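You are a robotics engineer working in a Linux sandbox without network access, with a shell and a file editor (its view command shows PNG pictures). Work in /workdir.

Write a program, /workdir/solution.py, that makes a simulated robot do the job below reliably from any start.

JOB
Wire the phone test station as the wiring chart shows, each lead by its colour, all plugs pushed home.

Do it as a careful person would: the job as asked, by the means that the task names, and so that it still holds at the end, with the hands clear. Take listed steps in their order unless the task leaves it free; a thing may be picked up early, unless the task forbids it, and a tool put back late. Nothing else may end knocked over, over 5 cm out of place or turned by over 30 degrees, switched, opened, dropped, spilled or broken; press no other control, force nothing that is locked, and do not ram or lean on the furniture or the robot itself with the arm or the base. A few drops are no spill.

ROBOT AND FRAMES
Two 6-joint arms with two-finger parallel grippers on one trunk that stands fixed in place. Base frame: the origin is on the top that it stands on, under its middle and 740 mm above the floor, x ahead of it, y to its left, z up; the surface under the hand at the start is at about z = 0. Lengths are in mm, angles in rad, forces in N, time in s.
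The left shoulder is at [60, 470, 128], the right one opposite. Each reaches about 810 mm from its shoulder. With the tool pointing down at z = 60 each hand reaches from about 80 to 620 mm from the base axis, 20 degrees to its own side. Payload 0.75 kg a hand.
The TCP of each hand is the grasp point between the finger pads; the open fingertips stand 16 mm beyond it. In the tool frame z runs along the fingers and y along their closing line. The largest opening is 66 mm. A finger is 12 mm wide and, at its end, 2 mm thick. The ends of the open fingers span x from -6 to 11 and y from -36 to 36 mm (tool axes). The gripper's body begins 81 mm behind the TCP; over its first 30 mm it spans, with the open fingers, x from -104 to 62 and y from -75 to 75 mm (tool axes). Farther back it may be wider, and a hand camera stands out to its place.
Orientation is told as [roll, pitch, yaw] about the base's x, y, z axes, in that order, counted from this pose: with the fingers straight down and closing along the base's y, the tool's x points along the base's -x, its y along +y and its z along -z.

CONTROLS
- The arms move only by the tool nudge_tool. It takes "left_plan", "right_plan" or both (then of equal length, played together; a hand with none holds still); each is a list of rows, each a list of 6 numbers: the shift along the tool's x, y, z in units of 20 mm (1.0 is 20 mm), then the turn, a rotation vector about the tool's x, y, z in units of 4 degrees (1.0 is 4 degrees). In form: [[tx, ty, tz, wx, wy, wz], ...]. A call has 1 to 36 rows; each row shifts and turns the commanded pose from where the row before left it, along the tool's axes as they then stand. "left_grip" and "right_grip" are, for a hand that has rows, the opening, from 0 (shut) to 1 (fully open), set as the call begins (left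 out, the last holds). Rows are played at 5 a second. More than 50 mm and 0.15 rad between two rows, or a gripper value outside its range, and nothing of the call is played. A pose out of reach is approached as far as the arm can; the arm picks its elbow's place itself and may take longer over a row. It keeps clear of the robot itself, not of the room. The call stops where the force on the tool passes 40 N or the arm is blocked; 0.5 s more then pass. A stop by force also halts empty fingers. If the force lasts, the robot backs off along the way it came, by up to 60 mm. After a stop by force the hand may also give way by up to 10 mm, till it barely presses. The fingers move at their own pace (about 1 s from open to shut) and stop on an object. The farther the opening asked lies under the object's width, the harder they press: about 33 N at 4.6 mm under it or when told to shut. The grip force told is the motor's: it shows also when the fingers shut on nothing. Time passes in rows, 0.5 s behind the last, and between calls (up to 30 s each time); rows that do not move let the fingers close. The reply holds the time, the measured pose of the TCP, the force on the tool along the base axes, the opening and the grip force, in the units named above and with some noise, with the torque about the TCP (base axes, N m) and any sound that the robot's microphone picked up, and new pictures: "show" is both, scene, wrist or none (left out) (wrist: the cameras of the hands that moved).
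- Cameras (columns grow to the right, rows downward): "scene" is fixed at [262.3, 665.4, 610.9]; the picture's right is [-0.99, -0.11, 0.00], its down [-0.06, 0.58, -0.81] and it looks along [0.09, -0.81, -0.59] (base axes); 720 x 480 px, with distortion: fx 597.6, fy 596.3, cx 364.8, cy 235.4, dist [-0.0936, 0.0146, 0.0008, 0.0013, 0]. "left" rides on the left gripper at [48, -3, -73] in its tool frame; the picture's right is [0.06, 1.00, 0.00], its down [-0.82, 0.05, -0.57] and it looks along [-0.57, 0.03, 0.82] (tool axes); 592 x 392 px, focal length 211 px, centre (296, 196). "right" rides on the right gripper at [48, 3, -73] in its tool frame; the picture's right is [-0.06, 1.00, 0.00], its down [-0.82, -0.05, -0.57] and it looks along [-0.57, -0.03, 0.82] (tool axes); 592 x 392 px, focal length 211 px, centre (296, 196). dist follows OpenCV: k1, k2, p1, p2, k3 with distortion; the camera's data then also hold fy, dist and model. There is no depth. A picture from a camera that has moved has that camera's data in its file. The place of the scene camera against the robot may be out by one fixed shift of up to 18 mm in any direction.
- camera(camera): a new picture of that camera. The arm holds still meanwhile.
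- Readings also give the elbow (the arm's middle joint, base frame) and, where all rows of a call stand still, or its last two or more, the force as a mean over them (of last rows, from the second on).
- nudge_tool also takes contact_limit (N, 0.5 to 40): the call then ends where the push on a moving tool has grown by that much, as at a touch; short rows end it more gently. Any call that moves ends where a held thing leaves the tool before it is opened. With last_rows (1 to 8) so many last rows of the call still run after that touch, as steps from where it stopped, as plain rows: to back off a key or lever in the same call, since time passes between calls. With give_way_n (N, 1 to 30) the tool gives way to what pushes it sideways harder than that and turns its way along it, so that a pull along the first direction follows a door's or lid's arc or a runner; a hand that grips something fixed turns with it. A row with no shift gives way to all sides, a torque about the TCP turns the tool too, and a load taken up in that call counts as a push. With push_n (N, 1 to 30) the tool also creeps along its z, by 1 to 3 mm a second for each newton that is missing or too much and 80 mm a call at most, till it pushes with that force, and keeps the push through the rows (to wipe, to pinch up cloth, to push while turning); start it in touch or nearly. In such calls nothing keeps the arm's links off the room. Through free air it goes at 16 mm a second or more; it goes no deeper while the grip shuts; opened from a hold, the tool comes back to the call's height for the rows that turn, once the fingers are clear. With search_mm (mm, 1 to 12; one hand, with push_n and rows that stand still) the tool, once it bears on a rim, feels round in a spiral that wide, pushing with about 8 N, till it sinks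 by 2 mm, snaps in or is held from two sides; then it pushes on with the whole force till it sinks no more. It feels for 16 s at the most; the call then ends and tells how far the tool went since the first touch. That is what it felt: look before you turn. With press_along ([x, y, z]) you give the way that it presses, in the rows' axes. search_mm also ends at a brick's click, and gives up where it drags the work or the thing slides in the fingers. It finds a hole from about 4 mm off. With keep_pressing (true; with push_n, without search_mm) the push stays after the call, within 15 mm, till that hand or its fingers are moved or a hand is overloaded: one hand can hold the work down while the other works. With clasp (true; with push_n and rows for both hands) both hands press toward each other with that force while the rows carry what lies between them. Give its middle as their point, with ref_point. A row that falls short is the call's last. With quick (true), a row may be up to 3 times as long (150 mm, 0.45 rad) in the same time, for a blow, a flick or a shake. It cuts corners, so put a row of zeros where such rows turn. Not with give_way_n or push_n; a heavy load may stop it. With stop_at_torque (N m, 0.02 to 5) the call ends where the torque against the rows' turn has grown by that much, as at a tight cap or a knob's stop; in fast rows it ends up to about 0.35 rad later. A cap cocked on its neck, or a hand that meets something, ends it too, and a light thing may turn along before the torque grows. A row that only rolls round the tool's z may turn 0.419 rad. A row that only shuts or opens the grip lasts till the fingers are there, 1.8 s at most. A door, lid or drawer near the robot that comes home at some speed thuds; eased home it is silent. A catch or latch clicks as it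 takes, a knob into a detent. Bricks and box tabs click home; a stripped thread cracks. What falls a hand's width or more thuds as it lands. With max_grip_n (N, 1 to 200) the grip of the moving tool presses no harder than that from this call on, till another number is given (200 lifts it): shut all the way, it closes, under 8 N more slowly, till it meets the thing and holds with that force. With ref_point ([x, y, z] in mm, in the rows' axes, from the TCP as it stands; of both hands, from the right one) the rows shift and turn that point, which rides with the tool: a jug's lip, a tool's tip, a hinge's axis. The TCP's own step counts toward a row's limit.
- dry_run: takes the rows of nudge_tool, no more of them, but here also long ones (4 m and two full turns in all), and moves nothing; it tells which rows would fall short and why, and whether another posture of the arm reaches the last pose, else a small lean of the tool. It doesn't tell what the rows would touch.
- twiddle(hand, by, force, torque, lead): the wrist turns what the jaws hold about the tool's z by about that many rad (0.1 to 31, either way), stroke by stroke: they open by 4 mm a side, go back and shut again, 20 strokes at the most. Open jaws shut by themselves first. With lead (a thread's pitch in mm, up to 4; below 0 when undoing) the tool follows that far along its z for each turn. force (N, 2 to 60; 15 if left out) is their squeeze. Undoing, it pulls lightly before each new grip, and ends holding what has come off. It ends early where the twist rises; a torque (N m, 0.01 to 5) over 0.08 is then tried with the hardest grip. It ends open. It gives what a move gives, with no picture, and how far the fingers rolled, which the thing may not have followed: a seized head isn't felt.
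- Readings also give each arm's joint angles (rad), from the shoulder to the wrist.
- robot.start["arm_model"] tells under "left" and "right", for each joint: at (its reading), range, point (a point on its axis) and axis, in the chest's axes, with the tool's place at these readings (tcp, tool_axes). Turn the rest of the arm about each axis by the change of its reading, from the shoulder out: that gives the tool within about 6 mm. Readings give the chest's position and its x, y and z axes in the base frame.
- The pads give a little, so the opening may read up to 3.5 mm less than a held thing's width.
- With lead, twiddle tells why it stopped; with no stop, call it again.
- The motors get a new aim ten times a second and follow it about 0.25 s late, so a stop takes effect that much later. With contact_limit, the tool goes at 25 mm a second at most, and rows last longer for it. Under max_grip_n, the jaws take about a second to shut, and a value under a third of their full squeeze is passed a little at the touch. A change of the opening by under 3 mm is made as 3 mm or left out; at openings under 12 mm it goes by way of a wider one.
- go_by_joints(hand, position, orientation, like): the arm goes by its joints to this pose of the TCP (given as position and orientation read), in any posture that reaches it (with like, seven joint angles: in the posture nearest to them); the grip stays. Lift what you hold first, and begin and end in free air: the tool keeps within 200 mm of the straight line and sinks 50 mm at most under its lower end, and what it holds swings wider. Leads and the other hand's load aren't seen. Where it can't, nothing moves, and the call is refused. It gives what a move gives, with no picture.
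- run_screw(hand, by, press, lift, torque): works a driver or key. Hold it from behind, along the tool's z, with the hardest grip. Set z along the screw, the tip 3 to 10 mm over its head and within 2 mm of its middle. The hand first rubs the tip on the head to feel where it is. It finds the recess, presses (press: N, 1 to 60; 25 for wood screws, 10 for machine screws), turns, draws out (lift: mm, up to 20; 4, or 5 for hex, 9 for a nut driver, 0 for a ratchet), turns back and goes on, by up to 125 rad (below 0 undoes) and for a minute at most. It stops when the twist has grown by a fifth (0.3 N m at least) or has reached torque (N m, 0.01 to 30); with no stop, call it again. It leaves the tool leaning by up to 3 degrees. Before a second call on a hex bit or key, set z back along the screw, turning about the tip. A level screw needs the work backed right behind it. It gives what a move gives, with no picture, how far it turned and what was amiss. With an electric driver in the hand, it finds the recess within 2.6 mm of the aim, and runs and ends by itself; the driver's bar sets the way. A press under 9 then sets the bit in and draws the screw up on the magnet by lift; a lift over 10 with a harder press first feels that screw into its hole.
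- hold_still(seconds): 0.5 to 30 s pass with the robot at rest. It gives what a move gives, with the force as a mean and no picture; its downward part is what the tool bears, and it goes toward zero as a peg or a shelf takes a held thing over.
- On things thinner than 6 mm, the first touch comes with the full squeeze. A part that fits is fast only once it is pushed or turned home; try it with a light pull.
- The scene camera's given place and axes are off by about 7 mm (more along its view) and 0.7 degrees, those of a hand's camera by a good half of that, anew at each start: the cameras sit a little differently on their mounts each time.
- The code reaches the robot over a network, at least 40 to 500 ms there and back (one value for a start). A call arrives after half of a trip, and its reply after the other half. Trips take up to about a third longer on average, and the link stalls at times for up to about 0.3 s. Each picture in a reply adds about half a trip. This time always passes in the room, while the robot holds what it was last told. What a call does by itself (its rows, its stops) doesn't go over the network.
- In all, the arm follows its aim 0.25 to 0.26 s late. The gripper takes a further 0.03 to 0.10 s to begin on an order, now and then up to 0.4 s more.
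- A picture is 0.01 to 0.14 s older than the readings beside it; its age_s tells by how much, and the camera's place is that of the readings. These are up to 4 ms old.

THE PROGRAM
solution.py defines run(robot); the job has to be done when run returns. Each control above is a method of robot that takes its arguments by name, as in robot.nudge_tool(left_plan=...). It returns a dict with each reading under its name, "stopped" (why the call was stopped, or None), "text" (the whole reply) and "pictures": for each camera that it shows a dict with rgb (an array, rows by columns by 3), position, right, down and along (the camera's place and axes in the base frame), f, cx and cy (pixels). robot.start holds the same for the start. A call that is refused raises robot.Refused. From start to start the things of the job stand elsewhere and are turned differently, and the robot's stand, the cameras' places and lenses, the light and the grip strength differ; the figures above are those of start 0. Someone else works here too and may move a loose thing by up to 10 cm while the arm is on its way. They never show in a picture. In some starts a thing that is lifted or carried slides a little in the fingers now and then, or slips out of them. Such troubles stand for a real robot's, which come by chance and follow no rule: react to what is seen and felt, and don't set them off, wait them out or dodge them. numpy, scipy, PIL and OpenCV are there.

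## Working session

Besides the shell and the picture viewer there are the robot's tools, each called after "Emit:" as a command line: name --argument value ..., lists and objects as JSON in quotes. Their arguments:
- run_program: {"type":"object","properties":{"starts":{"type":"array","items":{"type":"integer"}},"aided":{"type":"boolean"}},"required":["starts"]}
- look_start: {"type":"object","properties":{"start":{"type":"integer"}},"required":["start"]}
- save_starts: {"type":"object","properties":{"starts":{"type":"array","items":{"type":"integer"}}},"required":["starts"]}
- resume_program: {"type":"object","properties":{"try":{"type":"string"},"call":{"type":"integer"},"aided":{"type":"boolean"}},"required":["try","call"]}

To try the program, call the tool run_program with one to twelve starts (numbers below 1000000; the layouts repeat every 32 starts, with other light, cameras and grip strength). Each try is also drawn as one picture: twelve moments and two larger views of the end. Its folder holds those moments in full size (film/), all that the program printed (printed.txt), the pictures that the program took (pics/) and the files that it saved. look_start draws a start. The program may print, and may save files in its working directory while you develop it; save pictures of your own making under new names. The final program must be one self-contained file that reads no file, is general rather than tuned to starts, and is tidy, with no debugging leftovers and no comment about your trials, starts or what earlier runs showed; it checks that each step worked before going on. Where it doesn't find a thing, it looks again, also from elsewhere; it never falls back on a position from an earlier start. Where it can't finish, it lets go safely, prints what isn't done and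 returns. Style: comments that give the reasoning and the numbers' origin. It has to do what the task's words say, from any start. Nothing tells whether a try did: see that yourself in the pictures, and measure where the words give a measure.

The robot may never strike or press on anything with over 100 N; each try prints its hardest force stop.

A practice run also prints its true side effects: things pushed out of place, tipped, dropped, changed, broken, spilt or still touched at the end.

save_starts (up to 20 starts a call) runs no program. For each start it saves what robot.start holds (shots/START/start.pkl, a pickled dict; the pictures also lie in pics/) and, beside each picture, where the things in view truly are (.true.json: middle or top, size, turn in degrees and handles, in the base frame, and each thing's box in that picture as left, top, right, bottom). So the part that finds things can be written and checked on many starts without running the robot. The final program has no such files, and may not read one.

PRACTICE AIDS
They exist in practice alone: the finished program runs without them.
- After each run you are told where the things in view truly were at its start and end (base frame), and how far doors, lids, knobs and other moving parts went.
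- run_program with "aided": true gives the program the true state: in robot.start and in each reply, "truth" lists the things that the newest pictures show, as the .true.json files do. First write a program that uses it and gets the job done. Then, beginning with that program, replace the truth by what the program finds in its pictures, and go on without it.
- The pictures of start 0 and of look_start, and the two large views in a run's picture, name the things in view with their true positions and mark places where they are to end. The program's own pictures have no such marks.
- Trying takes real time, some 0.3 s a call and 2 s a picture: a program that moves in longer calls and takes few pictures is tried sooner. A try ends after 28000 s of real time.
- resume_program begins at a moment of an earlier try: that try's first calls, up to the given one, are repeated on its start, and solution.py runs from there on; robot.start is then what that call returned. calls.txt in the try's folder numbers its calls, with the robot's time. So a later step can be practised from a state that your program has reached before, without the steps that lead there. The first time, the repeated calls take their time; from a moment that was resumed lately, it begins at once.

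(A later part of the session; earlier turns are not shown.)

```bash
cd /workdir && cat src/a_arm.py src/b_shapes.py
```

```text
import copy
import itertools

import cv2
import numpy as np
from scipy.spatial.transform import Rotation

# ---------------------------------------------------------------- geometry

FINGERS_DOWN = np.diag([-1.0, 1.0, -1.0])   # the tool's axes at orientation [0, 0, 0]


def turn(vector):
    return cv2.Rodrigues(np.asarray(vector, float))[0]


def turn_vector(matrix):
    return Rotation.from_matrix(matrix).as_rotvec()


def about_z(angle):
    return turn([0, 0, angle])


def tool_axes(heading, lean):
    """Fingers that close level, across `heading`, and point `lean` rad ahead of straight down."""
    return about_z(heading) @ turn([0, -lean, 0]) @ FINGERS_DOWN


def frame(axes, origin):
    pose = np.eye(4)
    pose[:3, :3], pose[:3, 3] = axes, origin
    return pose


def invert(pose):
    return frame(pose[:3, :3].T, -pose[:3, :3].T @ pose[:3, 3])


def apply(pose, points):
    return np.asarray(points, float) @ pose[:3, :3].T + pose[:3, 3]


def shifted(pose, shift):
    return frame(pose[:3, :3], pose[:3, 3] + shift)


def along(distance):
    return shifted(np.eye(4), (distance, 0, 0))


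def lattice(*ranges):
    """All points whose coordinates come from these ranges, as a list."""
    return np.stack(np.meshgrid(*ranges, indexing="ij"), -1).reshape(-1, len(ranges)).astype(float)


def gap(a, b):
    """Shift and turn, in base axes, that take pose a to pose b."""
    return np.r_[b[:3, 3] - a[:3, 3], turn_vector(b[:3, :3] @ a[:3, :3].T)]


def moved(pose, step):
    return frame(turn(step[3:]) @ pose[:3, :3], pose[:3, 3] + step[:3])


# ---------------------------------------------------------------- arms

class Arm:
    """One arm, moved in the frame of its own readings.

    Each joint is a soft spring with dry friction: it sags, and stops a nearly fixed angle short
    of its aim. So every aim is put that far beyond the goal, joint by joint, and the sag is
    learnt from where the joints come to rest.
    """

    JOINTS = [0, 1, 3, 4, 5, 6]     # the third of the seven listed joints is fixed
    FRICTION = np.array([4.5, 9.0, 7.5, 2.5, 2.0, 3.5]) / 1000      # half the dead band measured at each joint
    STIFFNESS = np.array([75, 250, 200, 50, 100, 25])               # N m per rad, from pushes on a device

    def __init__(self, robot, side):
        self.robot, self.side = robot, side
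        model = robot.start["arm_model"][side]
        chest = np.array(robot.start["chest position"])
        self.q0 = np.array(model["at"])[self.JOINTS]
        self.limits = np.array(model["range"])[self.JOINTS]
        self.points = np.array(model["point"])[self.JOINTS] + chest
        self.axes = np.array(model["axis"])[self.JOINTS]
        self.axes /= np.linalg.norm(self.axes, axis=1)[:, None]
        self.tool0 = frame(Rotation.from_matrix(np.transpose(model["tool_axes"])).as_matrix(),
                           np.array(model["tcp"]) + chest)
        self.sag = np.zeros(6)
        self.heard = ""
        self.latched = 0        # plugs heard to snap in, less those heard to pop out
        self.barred = []        # joint angles at which the robot wouldn't go on
        self.read(robot.start)
        self.aim = self.pose

    def read(self, reply):
        self.reply = reply
        axes = Rotation.from_euler("xyz", reply[self.side + "_orientation"]).as_matrix()
        self.pose = frame(axes @ FINGERS_DOWN, reply[self.side + "_position"])
        # The pose is told more finely than the joint angles, so these are worked out from it.
        told = np.array(reply[self.side + "_joint angles"])[self.JOINTS]
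        self.q = self.inverse(self.pose, told)
        if self.q is None:
            self.q = told
        self.opening = reply[self.side + "_gripper_width"]
        self.force = np.array(reply.get(self.side + "_mean force") or reply[self.side + "_contact_force"])
        self.halted = reply["stopped"] or next((key for key in reply if "out of reach" in key), None)
        sound = str(reply.get("heard", ""))
        self.heard += sound
        self.latched += sound.count("snap") - sound.count("pop")

    def forward(self, q):
        """The tool's pose and its Jacobian (shift, turn) at joint angles q."""
        link = np.eye(4)
        axes, points = np.empty((6, 3)), np.empty((6, 3))
        for j in range(6):
            axes[j], points[j] = link[:3, :3] @ self.axes[j], apply(link, self.points[j])
            spin = turn(self.axes[j] * (q[j] - self.q0[j]))
            link = link @ frame(spin, self.points[j] - spin @ self.points[j])
        tool = link @ self.tool0
        return tool, np.vstack([np.cross(axes, tool[:3, 3] - points).T, axes.T])

    def inverse(self, pose, q):
        """Joint angles near q for this pose, or None where it is out of reach."""
        q = np.array(q, float)
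        for _ in range(40):
            tool, jacobian = self.forward(q)
            step = np.linalg.lstsq(jacobian, gap(tool, pose), rcond=None)[0]
            size = np.abs(step).max()
            q += step * min(1.0, 0.3 / max(size, 1e-9))
            if size < 1e-5:
                return q
        return None

    def rows(self, poses):
        """nudge_tool rows that lead the aim through these poses."""
        rows = []
        for pose in poses:
            step = invert(self.aim) @ pose
            shift, spin = step[:3, 3], turn_vector(step[:3, :3])
            parts = int(max(np.linalg.norm(shift) / 49, np.linalg.norm(spin) / 0.147)) + 1
            for k in range(parts):
                rows.append([float(v) for v in np.r_[turn(-spin * k / parts) @ shift / 20,
                                                     np.degrees(spin) / 4] / parts])
            self.aim = pose
        return rows

    def plan(self, goals, pace):
        """Aims for straight lines through the goals, and the way each joint turns at the end."""
        aims, pose, q, way = [], self.pose, self.q, np.zeros(6)
        for goal in goals:
            step = gap(pose, goal)
            count = int(max(np.linalg.norm(step[:3]) / pace, np.linalg.norm(step[3:]) / 0.1)) + 1
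            for k in range(1, count + 1):
                ahead = self.inverse(moved(pose, step * k / count), q)
                way = np.where(np.abs(ahead - q) > 0.0006, np.sign(ahead - q), way)
                # Where the wrist has to swing far for a short step, it gets more rows for that.
                for q in np.linspace(q, ahead, int(np.abs(ahead - q).max() / 0.2) + 2)[1:]:
                    aims.append(self.forward(q + self.sag + way * self.FRICTION)[0])
            pose = goal
        return aims, q, way

    def play(self, aims, grip=None, **options):
        rows = self.rows(aims)
        if grip is not None:
            options[self.side + "_grip"] = min(1.0, grip / 66.0)
        for first in range(0, len(rows), 36):
            last = first + 36 >= len(rows)
            given = options if last else {k: v for k, v in options.items() if k != "show"}
            self.read(self.robot.nudge_tool(**{self.side + "_plan": rows[first:first + 36]}, **given))
            if self.halted:
                # A stop sets the aim to where the arm is; out of reach, it stays where the arm could get.
                self.aim = self.pose if self.reply["stopped"] else self.forward(self.q + self.sag)[0]
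                self.barred += [] if self.reply["stopped"] else [self.q]
                break
        # Sag and friction make up 33 mm at most. Farther off with no load, the robot has dropped its old aim.
        if np.linalg.norm(gap(self.aim, self.pose)[:3]) > 45 and np.linalg.norm(self.force) < 6:
            self.aim = self.forward(self.q + self.sag)[0]
            note("RESYNC", self.robot.n)

    def move(self, *goals, pace=30.0, free=True, **options):
        """Goes through the goals. Where nothing is in the way, the sag is learnt."""
        before = self.q
        aims, goal, way = self.plan(goals, pace)
        self.play(aims + aims[-1:], **options)
        if free and not self.halted and np.linalg.norm(self.force) < 6:
            short = goal - self.q
            if np.abs(short).max() < 0.05:
                # A joint that hasn't stirred tells something only if it should have.
                telling = ((self.q - before) * way > 0.002) | (short * way > 0)
                self.sag = np.clip(self.sag + 0.7 * short * telling, -0.05, 0.05)

    def pressing(self, aim, force):
        """`aim`, changed so that the tool pushes with this force (base axes) on what holds it still.
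        The joints give so unequally that an aim put straight ahead would push far to one side."""
        torques = self.forward(self.q)[1][:3].T @ force / 1000
        return self.forward(self.inverse(aim, self.q) + torques / self.STIFFNESS)[0]

    def relax(self):
        """Takes the load off the joints, so that the tool stays where it is when it comes free."""
        step = gap(self.aim, self.forward(self.q + self.sag)[0])
        self.play([moved(self.aim, step * share) for share in (0.25, 0.5, 0.75, 1, 1)])


# ---------------------------------------------------------------- models of what is seen
# A model is a table of points on a thing's edges. Each row: the point (on the axis of the
# edge's rounding), the normals of the two faces that meet there, the rounding's radius, the
# colour weights under which the inside is higher than the outside, and 1 for a flat border
# (there the second normal points outward in the face).

DARK, WARM, RED, GREEN = (-.33, -.33, -.33), (.7, 0, -.7), (.7, -.7, 0), (-.7, .7, 0)
BLUE, YELLOW, WHITE = (-.7, 0, .7), (.35, .35, -.7), (-1.5, 0, 1.7)
X, Y, Z = np.eye(3)


def edge(start, end, first, second, radius, colour, count, flat=0):
    along = np.linspace(start, end, 2 * count + 1)[1::2]
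    return np.hstack([along, np.tile(np.r_[first, second, radius, colour, flat], (count, 1))])


def box_edges(low, high, radius, colour, counts, corner=0.0):
    """The twelve edges of a rounded box; `corner` is a larger radius of the upright ones."""
    low, high, rows = np.array(low, float), np.array(high, float), []
    middle, half, corner = (low + high) / 2, (high - low) / 2, max(corner, radius)
    for a, b, c in ((0, 1, 2), (1, 2, 0), (2, 0, 1)):
        r = corner if a == 2 else radius
        run = np.eye(3)[a] * (half[a] - (radius if a == 2 else corner))
        for first in (np.eye(3)[b], -np.eye(3)[b]):
            for second in (np.eye(3)[c], -np.eye(3)[c]):
                centre = middle + first * (half[b] - r) + second * (half[c] - r)
                rows.append(edge(centre - run, centre + run, first, second, r, colour, counts[a]))
    return np.vstack(rows)


def panel_edges(near, far, width, height, colour, counts, corner=2.0):
    """The border of a level rectangle, such as a screen."""
    rows = []
    for x, out in ((near, -X), (far, X)):
        rows.append(edge((x, corner - width / 2, height), (x, width / 2 - corner, height),
                         Z, out, 0, colour, counts[1], 1))
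    for s in (-1, 1):
        rows.append(edge((near + corner, s * width / 2, height), (far - corner, s * width / 2, height),
                         Z, s * Y, 0, colour, counts[0], 1))
    return np.vstack(rows)


class Device:
    """A box of the station. Its frame: under the middle of the front, x into it, z up."""

    def __init__(self, size, colour, place, screen=None, screen_colour=DARK, foot=0.0,
                 radius=2.5, corner=0.0):
        depth, width, height = size
        self.low, self.high = np.array([0, -width / 2, foot]), np.array([depth, width / 2, height])
        self.place = place
        parts = [box_edges(self.low, self.high, radius, colour, (12, 12, 2 if foot else 6), corner)]
        if screen is not None:
            parts.append(panel_edges(*screen, height, screen_colour, (8, 10), corner or 2.0))
        self.edges = np.vstack(parts)


def phone(colour, place):
    return Device((152, 76, 48), colour, place, (5, 143.5, 66), -np.array(colour) + np.array(DARK) / 2,
                  foot=33.7, radius=2.0, corner=10.0)


# Sizes and places along the row were measured from hand camera pictures, to about half a millimetre.
DEVICES = {
    "reader": Device((119, 69.5, 56), WARM, 275, (9, 34.5, 55.5)),
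    "computer": Device((124, 124, 63), DARK, 160, (27.5, 96, 104.5)),
    "green phone": phone(GREEN, 40),
    "pink phone": phone(RED, -60),
    "meter": Device((69.5, 94, 59), DARK, -175, (15, 54, 74.5)),
    "charger": Device((100, 65.5, 59), WHITE, -275),
}


# ---------------------------------------------------------------- pictures

class View:
    """A hand camera's picture, scaled so that the bench top is (1, 1, 1)."""

    def __init__(self, picture, free):
        self.f = picture["f"]
        self.centre = np.array([picture["cx"], picture["cy"]]) - 0.5
        self.free = free
        rgb = picture["rgb"].astype(np.float32)
        self.rgb = rgb / bench_colour(rgb, free)
        self.size = np.array(rgb.shape[1::-1])

    def project(self, points):
        """Pixels of points in the camera's frame."""
        return self.centre + self.f * points[..., :2] / np.maximum(points[..., 2:], 1.0)

    def sample(self, pixels, image=None):
        flat = np.asarray(pixels, np.float32).reshape(-1, 2)
        padded = np.zeros((-(-len(flat) // 1024) * 1024 or 1024, 2), np.float32)
        padded[:len(flat)] = flat
        image = self.rgb if image is None else image
        values = cv2.remap(image, padded.reshape(-1, 1024, 2), None, cv2.INTER_LINEAR)
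        return values.reshape((-1,) + image.shape[2:])[:len(flat)].reshape(pixels.shape[:-1] + image.shape[2:])

    def sees(self, pixels):
        return self.sample(pixels, self.free) > 0.99

    def without(self, mask):
        """The same picture, with more of it marked as covered."""
        view = copy.copy(self)
        view.free = self.free * (mask < 0.5)
        return view

    def outline(self, edges, pose):
        """The visible edge points of a model at this pose in the camera's frame: their rows,
        their places in the model, their pixels and the outward directions in the picture."""
        eye = -pose[:3, :3].T @ pose[:3, 3]
        points, first, second, flat = edges[:, :3], edges[:, 3:6], edges[:, 6:9], edges[:, 13] > 0
        tangent = np.cross(first, second)
        ray = points - eye
        ray /= np.linalg.norm(ray, axis=1)[:, None]
        out = np.cross(tangent, ray)
        across = np.linalg.norm(out, axis=1)
        out *= (np.sign(np.sum(out * np.where(flat[:, None], second, first + second), 1))
                / np.maximum(across, 1e-6))[:, None]
        shown = np.where(flat, np.sum(first * ray, 1) < -0.15,
                         (np.sum(out * first, 1) > 0) & (np.sum(out * second, 1) > 0))
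        points = points + edges[:, 9:10] * out
        seen = apply(pose, points)
        rows = np.flatnonzero(shown & (across > 0.2) & (seen[:, 2] > 20))
        points, seen = points[rows], seen[rows]
        pixels = self.project(seen)
        run = self.project(seen + tangent[rows] @ pose[:3, :3].T * 0.1) - pixels
        normals = run[:, ::-1] * [1, -1] / np.maximum(np.linalg.norm(run, axis=1), 1e-9)[:, None]
        outward = self.project(seen + out[rows] @ pose[:3, :3].T * 0.1) - pixels
        return rows, points, pixels, normals * np.sign(np.sum(normals * outward, 1))[:, None]

    def find_edges(self, pixels, normals, colours, reach, least=0.02):
        """For each point, the step in colour nearest to it along its normal: where it lies,
        and whether there is one."""
        steps = np.arange(-reach - 1.5, reach + 1.6, 0.5)
        line = pixels[:, None] + normals[:, None] * steps[:, None]
        side = normals[:, None, ::-1] * [1, -1]
        profile = sum(self.sample(line + k * side) for k in (-1, 0, 1)) / 3
        profile = np.einsum("nsc,nc->ns", profile, colours)
        slope = (profile[:, :-4] - profile[:, 4:]) / 2
        steps = steps[2:-2]
        middle = slope[:, 1:-1]
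        peaks = (middle >= slope[:, :-2]) & (middle > slope[:, 2:]) & self.sees(line)[:, 3:-3]
        merit = np.where(peaks, middle, 0) * np.exp(-0.5 * (steps[1:-1] / reach) ** 2 * 2)
        best = merit.argmax(1) + 1
        n = np.arange(len(pixels))
        before, top, after = slope[n, best - 1], slope[n, best], slope[n, best + 1]
        offset = steps[best] + 0.25 * (before - after) / np.minimum(before - 2 * top + after, -1e-6)
        found = (merit.max(1, initial=0) > 0) & (top > least) & self.sees(pixels)
        return pixels + normals * offset[:, None], found

    def misfit(self, seen, targets, normals):
        """How far points in the camera's frame lie off their edges (pixels), and how that
        changes as they shift along the camera's axes."""
        off = np.sum((self.project(seen) - targets) * normals, 1)
        slope = np.c_[normals, -np.sum(normals * seen[:, :2], 1) / seen[:, 2]] * (self.f / seen[:, 2:])
        return off, slope


def bench_colour(rgb, free):
    """The commonest pale, slightly warm colour in the picture."""
    pixels = rgb[::3, ::3][free[::3, ::3] > 0] + 1
    red, blue = np.log(pixels[:, 0] / pixels[:, 1]), np.log(pixels[:, 2] / pixels[:, 1])
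    pale = pixels[(np.abs(red - 0.13) < 0.2) & (np.abs(blue + 0.23) < 0.25) & (pixels[:, 1] > 60)]
    return np.median(pale if len(pale) > 100 else pixels, axis=0).astype(np.float32)


def robust(off, scale):
    """Weights that fade out edges far off the rest."""
    return 1 / (1 + (off / scale) ** 2) ** 2


def hidden(points, eye, low, high):
    """Whether a box stands between the eye and the points (all in the box's frame)."""
    ray = points - eye
    ray = np.where(np.abs(ray) < 1e-6, 1e-6, ray)
    a, b = (low - eye) / ray, (high - eye) / ray
    enter, leave = np.minimum(a, b).max(1), np.maximum(a, b).min(1)
    return (enter < leave) & (enter < 1) & (leave > 0)
```

```bash
cd /workdir && cat src/c_hand.py src/d_world.py src/f_sockets.py src/z_main.py; cat final.py
```

```text
# ---------------------------------------------------------------- hands

# A finger's outline in the tool's frame, y counted outward from half the opening. These corners
# were triangulated from hand camera pictures at several openings, with the tip set 16 mm out.
FINGER_ROOT, TIP_FAR, TIP_NEAR, FINGER_BACK = np.array(
    [[-17.7, 4.9, -40.0], [1.2, 0.0, 14.0], [11.0, 0.6, 16.0], [17.8, 17.7, -20.0]])


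def gripper_points(opening):
    """Points on the fingers, the camera and the gripper's body, in the tool's frame."""
    finger = np.vstack([np.linspace((11, 2, 16), (18, 18, -20), 4), np.linspace((1, 2, 14), (-18, 8, -40), 5), (30, 35, -50)])
    points = np.vstack([finger + Y * opening / 2, (72, 25, -62), (35, 25, -55),
                        lattice([-104], (0, 25, 50, 75), (-81, -111)), (-62, 75, -81), (62, 35, -81), lattice((-20, 30), [75], [-81])])
    return np.vstack([points, points * [1, -1, 1]])


class Hand(Arm):
    """An arm with its camera."""

    def __init__(self, robot, side):
        super().__init__(robot, side)
        self.sign = 1 if side == "left" else -1
        picture = robot.start["pictures"][side]
        axes = np.transpose([picture["right"], picture["down"], picture["along"]])
        self.mount = invert(self.pose) @ frame(Rotation.from_matrix(axes).as_matrix(), picture["position"])

    def room(self, pose):
        """How far the gripper is from its own shoulder. The robot stops it at 55 to 118 mm, by posture."""
        return np.linalg.norm(apply(pose, gripper_points(66)) - self.points[1], axis=1).min()

    def finger(self, s):
        corners = np.array([FINGER_ROOT, TIP_FAR, TIP_NEAR, FINGER_BACK])
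        return (corners + [0, self.opening / 2, 0]) * [1, s, 1]

    def view(self, margin=2):
        """The newest picture, with the part that the gripper covers marked."""
        picture = self.reply["pictures"][self.side]
        height, width = picture["rgb"].shape[:2]
        covered = np.zeros((height, width), np.uint8)
        for s in (-1, 1):
            seen = apply(invert(self.mount), self.finger(s))
            root, far, near, back = [picture["cx"], picture["cy"]] + picture["f"] * seen[:, :2] / seen[:, 2:] - 0.5
            up = (root - far) / np.linalg.norm(root - far)
            out = (back - near) / np.linalg.norm(back - near)
            # Some 35 pixels beyond the tip the finger's carriage takes over from its back.
            knee = near + out * 110
            outline = [far + up * 600, far, near, knee, knee + [s * 600, 0], knee + [s * 600, 600]]
            cv2.fillPoly(covered, [np.int32(np.round(np.array(outline) * 16))], 1, shift=4)
        covered[[0, -1]], covered[:, [0, -1]] = 1, 1
        covered = cv2.dilate(covered, np.ones((2 * margin + 1,) * 2, np.uint8))
        return View(picture, (1 - covered).astype(np.float32))

    def finger_points(self):
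        """Points on the fingers' outline, the outline's run there, and a way that is outward."""
        points, runs, outs = [], [], []
        for s in (-1, 1):
            root, far, near, back = self.finger(s)
            for a, b, count, out in ((far, root, 14, (-s, 0)), (near, far, 4, (-s, 0)),
                                     (near, (near + back) / 2, 10, (0, -1))):
                points += list(np.linspace(a, b, count + 2)[1:-1])
                runs += [(b - a) / np.linalg.norm(b - a)] * count
                outs += [out] * count
        return np.array(points), np.array(runs), np.array(outs)

    def find_mount(self):
        """Fits the camera's place to the fingers' outline: it is told up to 8 mm wrong."""
        picture = self.reply["pictures"][self.side]
        view = View(picture, np.pad(np.ones(np.subtract(picture["rgb"].shape[:2], 2), np.float32), 1))
        points, runs, outs = self.finger_points()
        seen = apply(invert(self.mount), points)
        run = view.project(seen + 0.1 * runs @ self.mount[:3, :3]) - view.project(seen)
        normals = run[:, ::-1] * [1, -1] / np.linalg.norm(run, axis=1)[:, None]
        normals *= np.sign(np.sum(normals * outs, 1))[:, None]
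        steps = np.arange(-12, 12.1, 1.0)
        shifts = np.stack(np.meshgrid(steps, steps, steps), -1).reshape(-1, 1, 3)
        pixels = view.project(seen + shifts)
        grey = np.minimum(view.rgb.mean(2), 0.7)
        contrast = view.sample(pixels + 2 * normals, grey) - view.sample(pixels - 2 * normals, grey)
        shift = shifts[contrast.sum(1).argmax(), 0]
        for reach in (4, 3, 2, 2):
            targets, found = view.find_edges(view.project(seen + shift), normals,
                                             np.tile(DARK, (len(seen), 1)), reach, 0.08)
            off, slope = view.misfit(seen + shift, targets, normals)
            weights = found * robust(off, reach / 2)
            shift = shift - np.linalg.solve(slope.T * weights @ slope + 0.01 * np.eye(3), slope.T * weights @ off)
        share = np.mean(found & (np.abs(off) < 0.8))
        if share > 0.6:
            self.mount = shifted(self.mount, -self.mount[:3, :3] @ shift)
        return share


# ---------------------------------------------------------------- the map

class World:
    """Where the station stands and how far each hand truly is from its readings.

    One Kalman filter holds both. Its state: the station's x, y and heading, then for each arm
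    six joint offsets and a rest of shift and turn that changes as the arm moves.
    """

    OFFSETS = np.radians([0.7, 0.7, 0.7, 3.0, 3.0, 3.0])
    REST = np.r_[3.0, 3.0, 3.0, np.radians([0.7, 0.7, 0.7])]

    def __init__(self, hands):
        self.first = {hand.side: 3 + 12 * k for k, hand in enumerate(hands)}
        self.state = np.r_[400.0, np.zeros(26)]
        self.spread = np.diag(np.r_[150.0, 150.0, 0.2, np.tile(np.r_[self.OFFSETS, self.REST], 2)] ** 2)
        self.last = {hand.side: hand.pose for hand in hands}

    @property
    def station(self):
        return frame(about_z(self.state[2]), (*self.state[:2], 0))

    def devices(self):
        return {name: self.station @ shifted(np.eye(4), Y * device.place) for name, device in DEVICES.items()}

    def tool(self, hand, q=None):
        """The tool's true pose, now or at other joint readings."""
        errors = self.state[self.first[hand.side]:][:12]
        return moved(hand.forward((hand.q if q is None else q) + errors[:6])[0], errors[6:])

    def camera(self, hand):
        return self.tool(hand) @ hand.mount

    def reading(self, hand, pose, q):
        """The joint readings near q at which the tool truly has this pose, or None."""
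        errors = self.state[self.first[hand.side]:][:12]
        q = hand.inverse(moved(pose, -errors[6:]), q + errors[:6])
        return None if q is None else q - errors[:6]

    def catch_up(self, hand):
        """The farther the arm has gone, the less is known about the rest of its error."""
        step = gap(self.last[hand.side], hand.pose)
        self.last[hand.side] = hand.pose
        doubt = 1 - np.exp(-(np.linalg.norm(step[:3]) + 200 * np.linalg.norm(step[3:]) + 3) / 400)
        rest = self.first[hand.side] + 6 + np.arange(6)
        keep = np.ones(len(self.state))
        keep[rest] = np.sqrt(1 - doubt)
        self.state = self.state * keep
        self.spread = self.spread * np.outer(keep, keep)
        self.spread[rest, rest] += doubt * self.REST ** 2

    def match(self, view, camera, poses, reach):
        """The devices' visible edge points (in the station's frame), where the picture has an
        edge near each, its normal, and whether there was one."""
        parts = []
        for name, pose in poses.items():
            rows, points, pixels, normals = view.outline(DEVICES[name].edges, invert(camera) @ pose)
            clear = view.sees(pixels)
            for other in poses:
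                if other != name:
                    into = invert(poses[other])
                    clear &= ~hidden(apply(into @ pose, points), apply(into, camera[:3, 3]),
                                     DEVICES[other].low - 1, DEVICES[other].high + 1)
            parts.append(np.c_[points + Y * DEVICES[name].place, pixels, normals, DEVICES[name].edges[rows, 10:13]][clear])
        points, pixels, normals, colours = np.split(np.vstack(parts), [3, 5, 7], axis=1)
        targets, found = view.find_edges(pixels, normals, colours, reach)
        return points, targets, normals, found

    def rough_places(self, view, camera):
        """Slides each device's outline over the bench and takes the best-fitting row of them."""
        into = invert(camera)
        xs, ys = np.arange(240, 580, 4.0), np.arange(-560, 560, 4.0)
        soft = cv2.GaussianBlur(view.rgb, (0, 0), 1.2)
        scores = {}
        for name, device in DEVICES.items():
            score = np.zeros((len(xs), len(ys)), np.float32)
            # The outline changes with the view, so it is drawn anew for each tile of places.
            for i in range(0, len(xs), 17):
                for j in range(0, len(ys), 14):
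                    grid = np.stack(np.meshgrid(xs[i:i + 17], ys[j:j + 14], [0.0], indexing="ij"), -1)[:, :, 0]
                    if abs(grid[..., 1].mean() - device.place) > 260:
                        continue
                    rows, points, _, normals = view.outline(device.edges[::2], into @ frame(np.eye(3), grid.mean((0, 1))))
                    pixels = view.project(apply(into, grid[:, :, None] + points))
                    step = view.sample(pixels - 2 * normals, soft) - view.sample(pixels + 2 * normals, soft)
                    step = np.sum(step * device.edges[::2][rows, 10:13], -1)
                    score[i:i + 17, j:j + 14] = np.sum(np.clip(step / 0.2, -1, 1) * view.sees(pixels), -1) / max(len(rows), 1)
            scores[name] = score
        names = list(DEVICES)
        window = np.ones((13, 13), np.uint8)      # a device is within 24 mm of where its neighbour says
        gaps = [int(round((DEVICES[a].place - DEVICES[b].place) / 4)) for a, b in zip(names, names[1:])]
        totals = [scores[names[0]]]
        for name, cells in zip(names[1:], gaps):
            totals.append(scores[name] + np.roll(cv2.dilate(totals[-1], window), -cells, 1))
        allowed, places = np.ones_like(totals[0]), {}
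        for name, total, cells in zip(names[::-1], totals[::-1], gaps[::-1] + [0]):
            i, j = np.unravel_index(np.where(allowed > 0, total, -9).argmax(), total.shape)
            if scores[name][i, j] > 0.2:
                places[name] = frame(np.eye(3), (xs[i], ys[j], 0))
            allowed = np.zeros_like(total)
            allowed[i, j] = 1
            allowed = np.roll(cv2.dilate(allowed, window), cells, 1)
        return places

    def equations(self, hand, view, spots, targets, normals):
        """The misfit of points of the station and its slope against the state."""
        tool = self.tool(hand)
        camera, spots = tool @ hand.mount, apply(self.station, spots)
        off, slope = view.misfit(apply(invert(camera), spots), targets, normals)
        slope = slope @ camera[:3, :3].T
        full, h = np.zeros((len(off), len(self.state))), self.first[hand.side]
        full[:, :2], full[:, 2] = slope[:, :2], np.cross(spots - self.station[:3, 3], slope)[:, 2]
        full[:, h + 6:h + 12] = -np.c_[slope, np.cross(spots - tool[:3, 3], slope)]
        full[:, h:h + 6] = full[:, h + 6:h + 12] @ hand.forward(hand.q + self.state[h:h + 6])[1]
        return off, full

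    def observe(self, hand, view, reaches=(6, 4, 3, 2, 2), rough=None, least=0.5):
        """Updates the map from a picture, if at least that share of the edges then fits.
        `rough` is a first match that doesn't rest on the map."""
        self.catch_up(hand)
        before, known = self.state, np.linalg.inv(self.spread)
        for reach in reaches:
            points, targets, normals, found = rough or self.match(view, self.camera(hand), self.devices(), reach)
            for scale in ((1e3, 1e3, 30, 12, reach) if rough else (reach, reach / 2)):
                off, slope = self.equations(hand, view, points, targets, normals)
                # Neighbouring points share their errors, so each counts as good to a pixel only.
                weights = found * robust(off, scale)
                information = known + slope.T * weights @ slope
                self.state = self.state + np.linalg.solve(information, known @ (before - self.state) - slope.T * weights @ off)
            rough = None
        fitting = np.sum(found & (np.abs(off) < 1.0))
        self.fit = int(fitting), len(off)  # DEV
        if fitting < max(15, least * len(off)):
            self.state = before
            return False
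        self.spread = np.linalg.inv(information)
        return True

    def pin(self, hand, view, spot, pixel):
        """Makes the map put a spot of the station right at this pixel."""
        off, slope = self.equations(hand, view, np.array([spot, spot]), pixel, np.eye(2))
        gain = self.spread @ slope.T @ np.linalg.inv(slope @ self.spread @ slope.T + 0.002 * np.eye(2))
        self.state, self.spread = self.state - gain @ off, self.spread - gain @ slope @ self.spread

    def survey(self, hand, view):
        """Finds the station in a picture whose pose may be several degrees off."""
        for pitch, yaw in ((0, 0), (0, 1), (0, -1), (1, 0), (-1, 0), (1, 1), (-1, -1), (1, -1), (-1, 1)):
            camera = moved(self.camera(hand), np.r_[0, 0, 0, 0, 0.07 * pitch, 0.12 * yaw])
            places = self.rough_places(view, camera)
            if len(places) >= 3 and self.observe(hand, view, (6, 8, 6, 5, 4, 3, 2, 2),
                                                 self.match(view, camera, places, 6), 0.7):
                return True
        return False


# ---------------------------------------------------------------- sockets

class Socket:
    """A socket 40 mm over the bench. Its frame: the middle of the mouth, x inward, z up."""

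    MOUTHS = {WIDE: (13.6, 6.0), NARROW: (9.5, 3.8)}      # inside a bright rim 0.7 mm wide

    def __init__(self, name, device, offset, kind, proud=0.0):
        self.name, self.kind = name, kind
        self.place = frame(np.eye(3), (-proud, DEVICES[device].place + offset, 40.0))

    def find(self, view, camera, pose, reach=6.0):
        """The pixel where the picture shows rim and hole, within `reach` of this pose, or None."""
        grain, margin = 0.2, 2.4
        half = np.array(self.MOUTHS[self.kind]) / 2
        local = invert(camera) @ pose
        cells, spare = np.int32((half + margin) / grain), int(reach / grain)
        y, z = np.meshgrid(*(np.arange(-n - spare, n + spare + 1) * grain for n in cells), indexing="ij")
        pixels = view.project(apply(local, np.stack([0 * y, y, z], -1)))
        patch, covered = view.sample(pixels), np.float32(~view.sees(pixels))
        # The picture is blurred by most of a pixel, which is more along the foreshortened way.
        blur = [0.7 / np.linalg.norm(np.diff(pixels, axis=axis), axis=-1).mean() for axis in (1, 0)]
        inner = np.s_[spare:-spare, spare:-spare]
        hole, outer = (cv2.GaussianBlur(np.float32(np.clip((half[0] + rim - np.abs(y[inner])) / grain + 0.5, 0, 1)
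                                                   * np.clip((half[1] + rim - np.abs(z[inner])) / grain + 0.5, 0, 1)),
                                        (0, 0), blur[0], sigmaY=blur[1]) for rim in (0, 0.7))
        shapes = np.array([hole, outer - hole])
        shapes -= shapes.mean((1, 2), keepdims=True)
        ones = np.ones_like(hole)
        sums = np.array([[cv2.matchTemplate(plane, shape, cv2.TM_CCORR) for plane in cv2.split(patch)] for shape in shapes])
        levels = np.einsum("ab,bcij->acij", np.linalg.inv(np.einsum("aij,bij->ab", shapes, shapes)), sums)
        explained = np.sum(levels * sums, (0, 1))
        total = sum(cv2.matchTemplate(plane ** 2, ones, cv2.TM_CCORR)
                    - cv2.matchTemplate(plane, ones, cv2.TM_CCORR) ** 2 / ones.size for plane in cv2.split(patch))
        score = explained / (total + 1e-4 * ones.size) * (np.sum(levels[1] - levels[0], 0) > 0)
        i, j = np.unravel_index(score.argmax(), score.shape)
        self.score = score[i, j]  # DEV
        if score[i, j] < 0.45 or not (0 < i < 2 * spare and 0 < j < 2 * spare) \
                or cv2.matchTemplate(covered, ones, cv2.TM_CCORR)[i, j] > 0.05 * ones.size:
            return None
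        fine = [0.5 * (a - c) / (a - 2 * b + c) for a, b, c in (score[i - 1:i + 2, j], score[i, j - 1:j + 2])]
        self.moved = (np.array([i, j]) - spare + fine) * grain  # DEV
        return view.project(apply(local, np.r_[0, np.array([i, j]) - spare + fine] * grain))


SOCKETS = {socket.name: socket for socket in (
    Socket("battery reader LINK", "reader", 0, NARROW),
    Socket("computer READER", "computer", 28, WIDE, -0.4),
    Socket("computer PHONE", "computer", -28, WIDE, -0.4),
    Socket("green phone", "green phone", 0, NARROW, -0.6),
    Socket("pink phone", "pink phone", 0, NARROW, -0.6),
    Socket("meter OUT", "meter", 24, WIDE),
    Socket("meter IN", "meter", -24, NARROW),
    Socket("charger POWER", "charger", 0, WIDE, 0.8))}


def run(robot):
    Job(robot).run()
import glob,re,ast,sys
src=''.join(open(p).read() for p in sorted(glob.glob('src/*.py')))
out=[l for l in src.split('\n') if not l.lstrip().startswith('note(') and not l.rstrip().endswith('# DEV')]
text='\n'.join(out)
ast.parse(text)
assert 'note(' not in text and 'robot.n,' not in text
open('final_solution.py','w').write(text)
if len(sys.argv)>1: open('solution.py','w').write(text)
print(len(out),'lines; longest',max(map(len,out)))
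```

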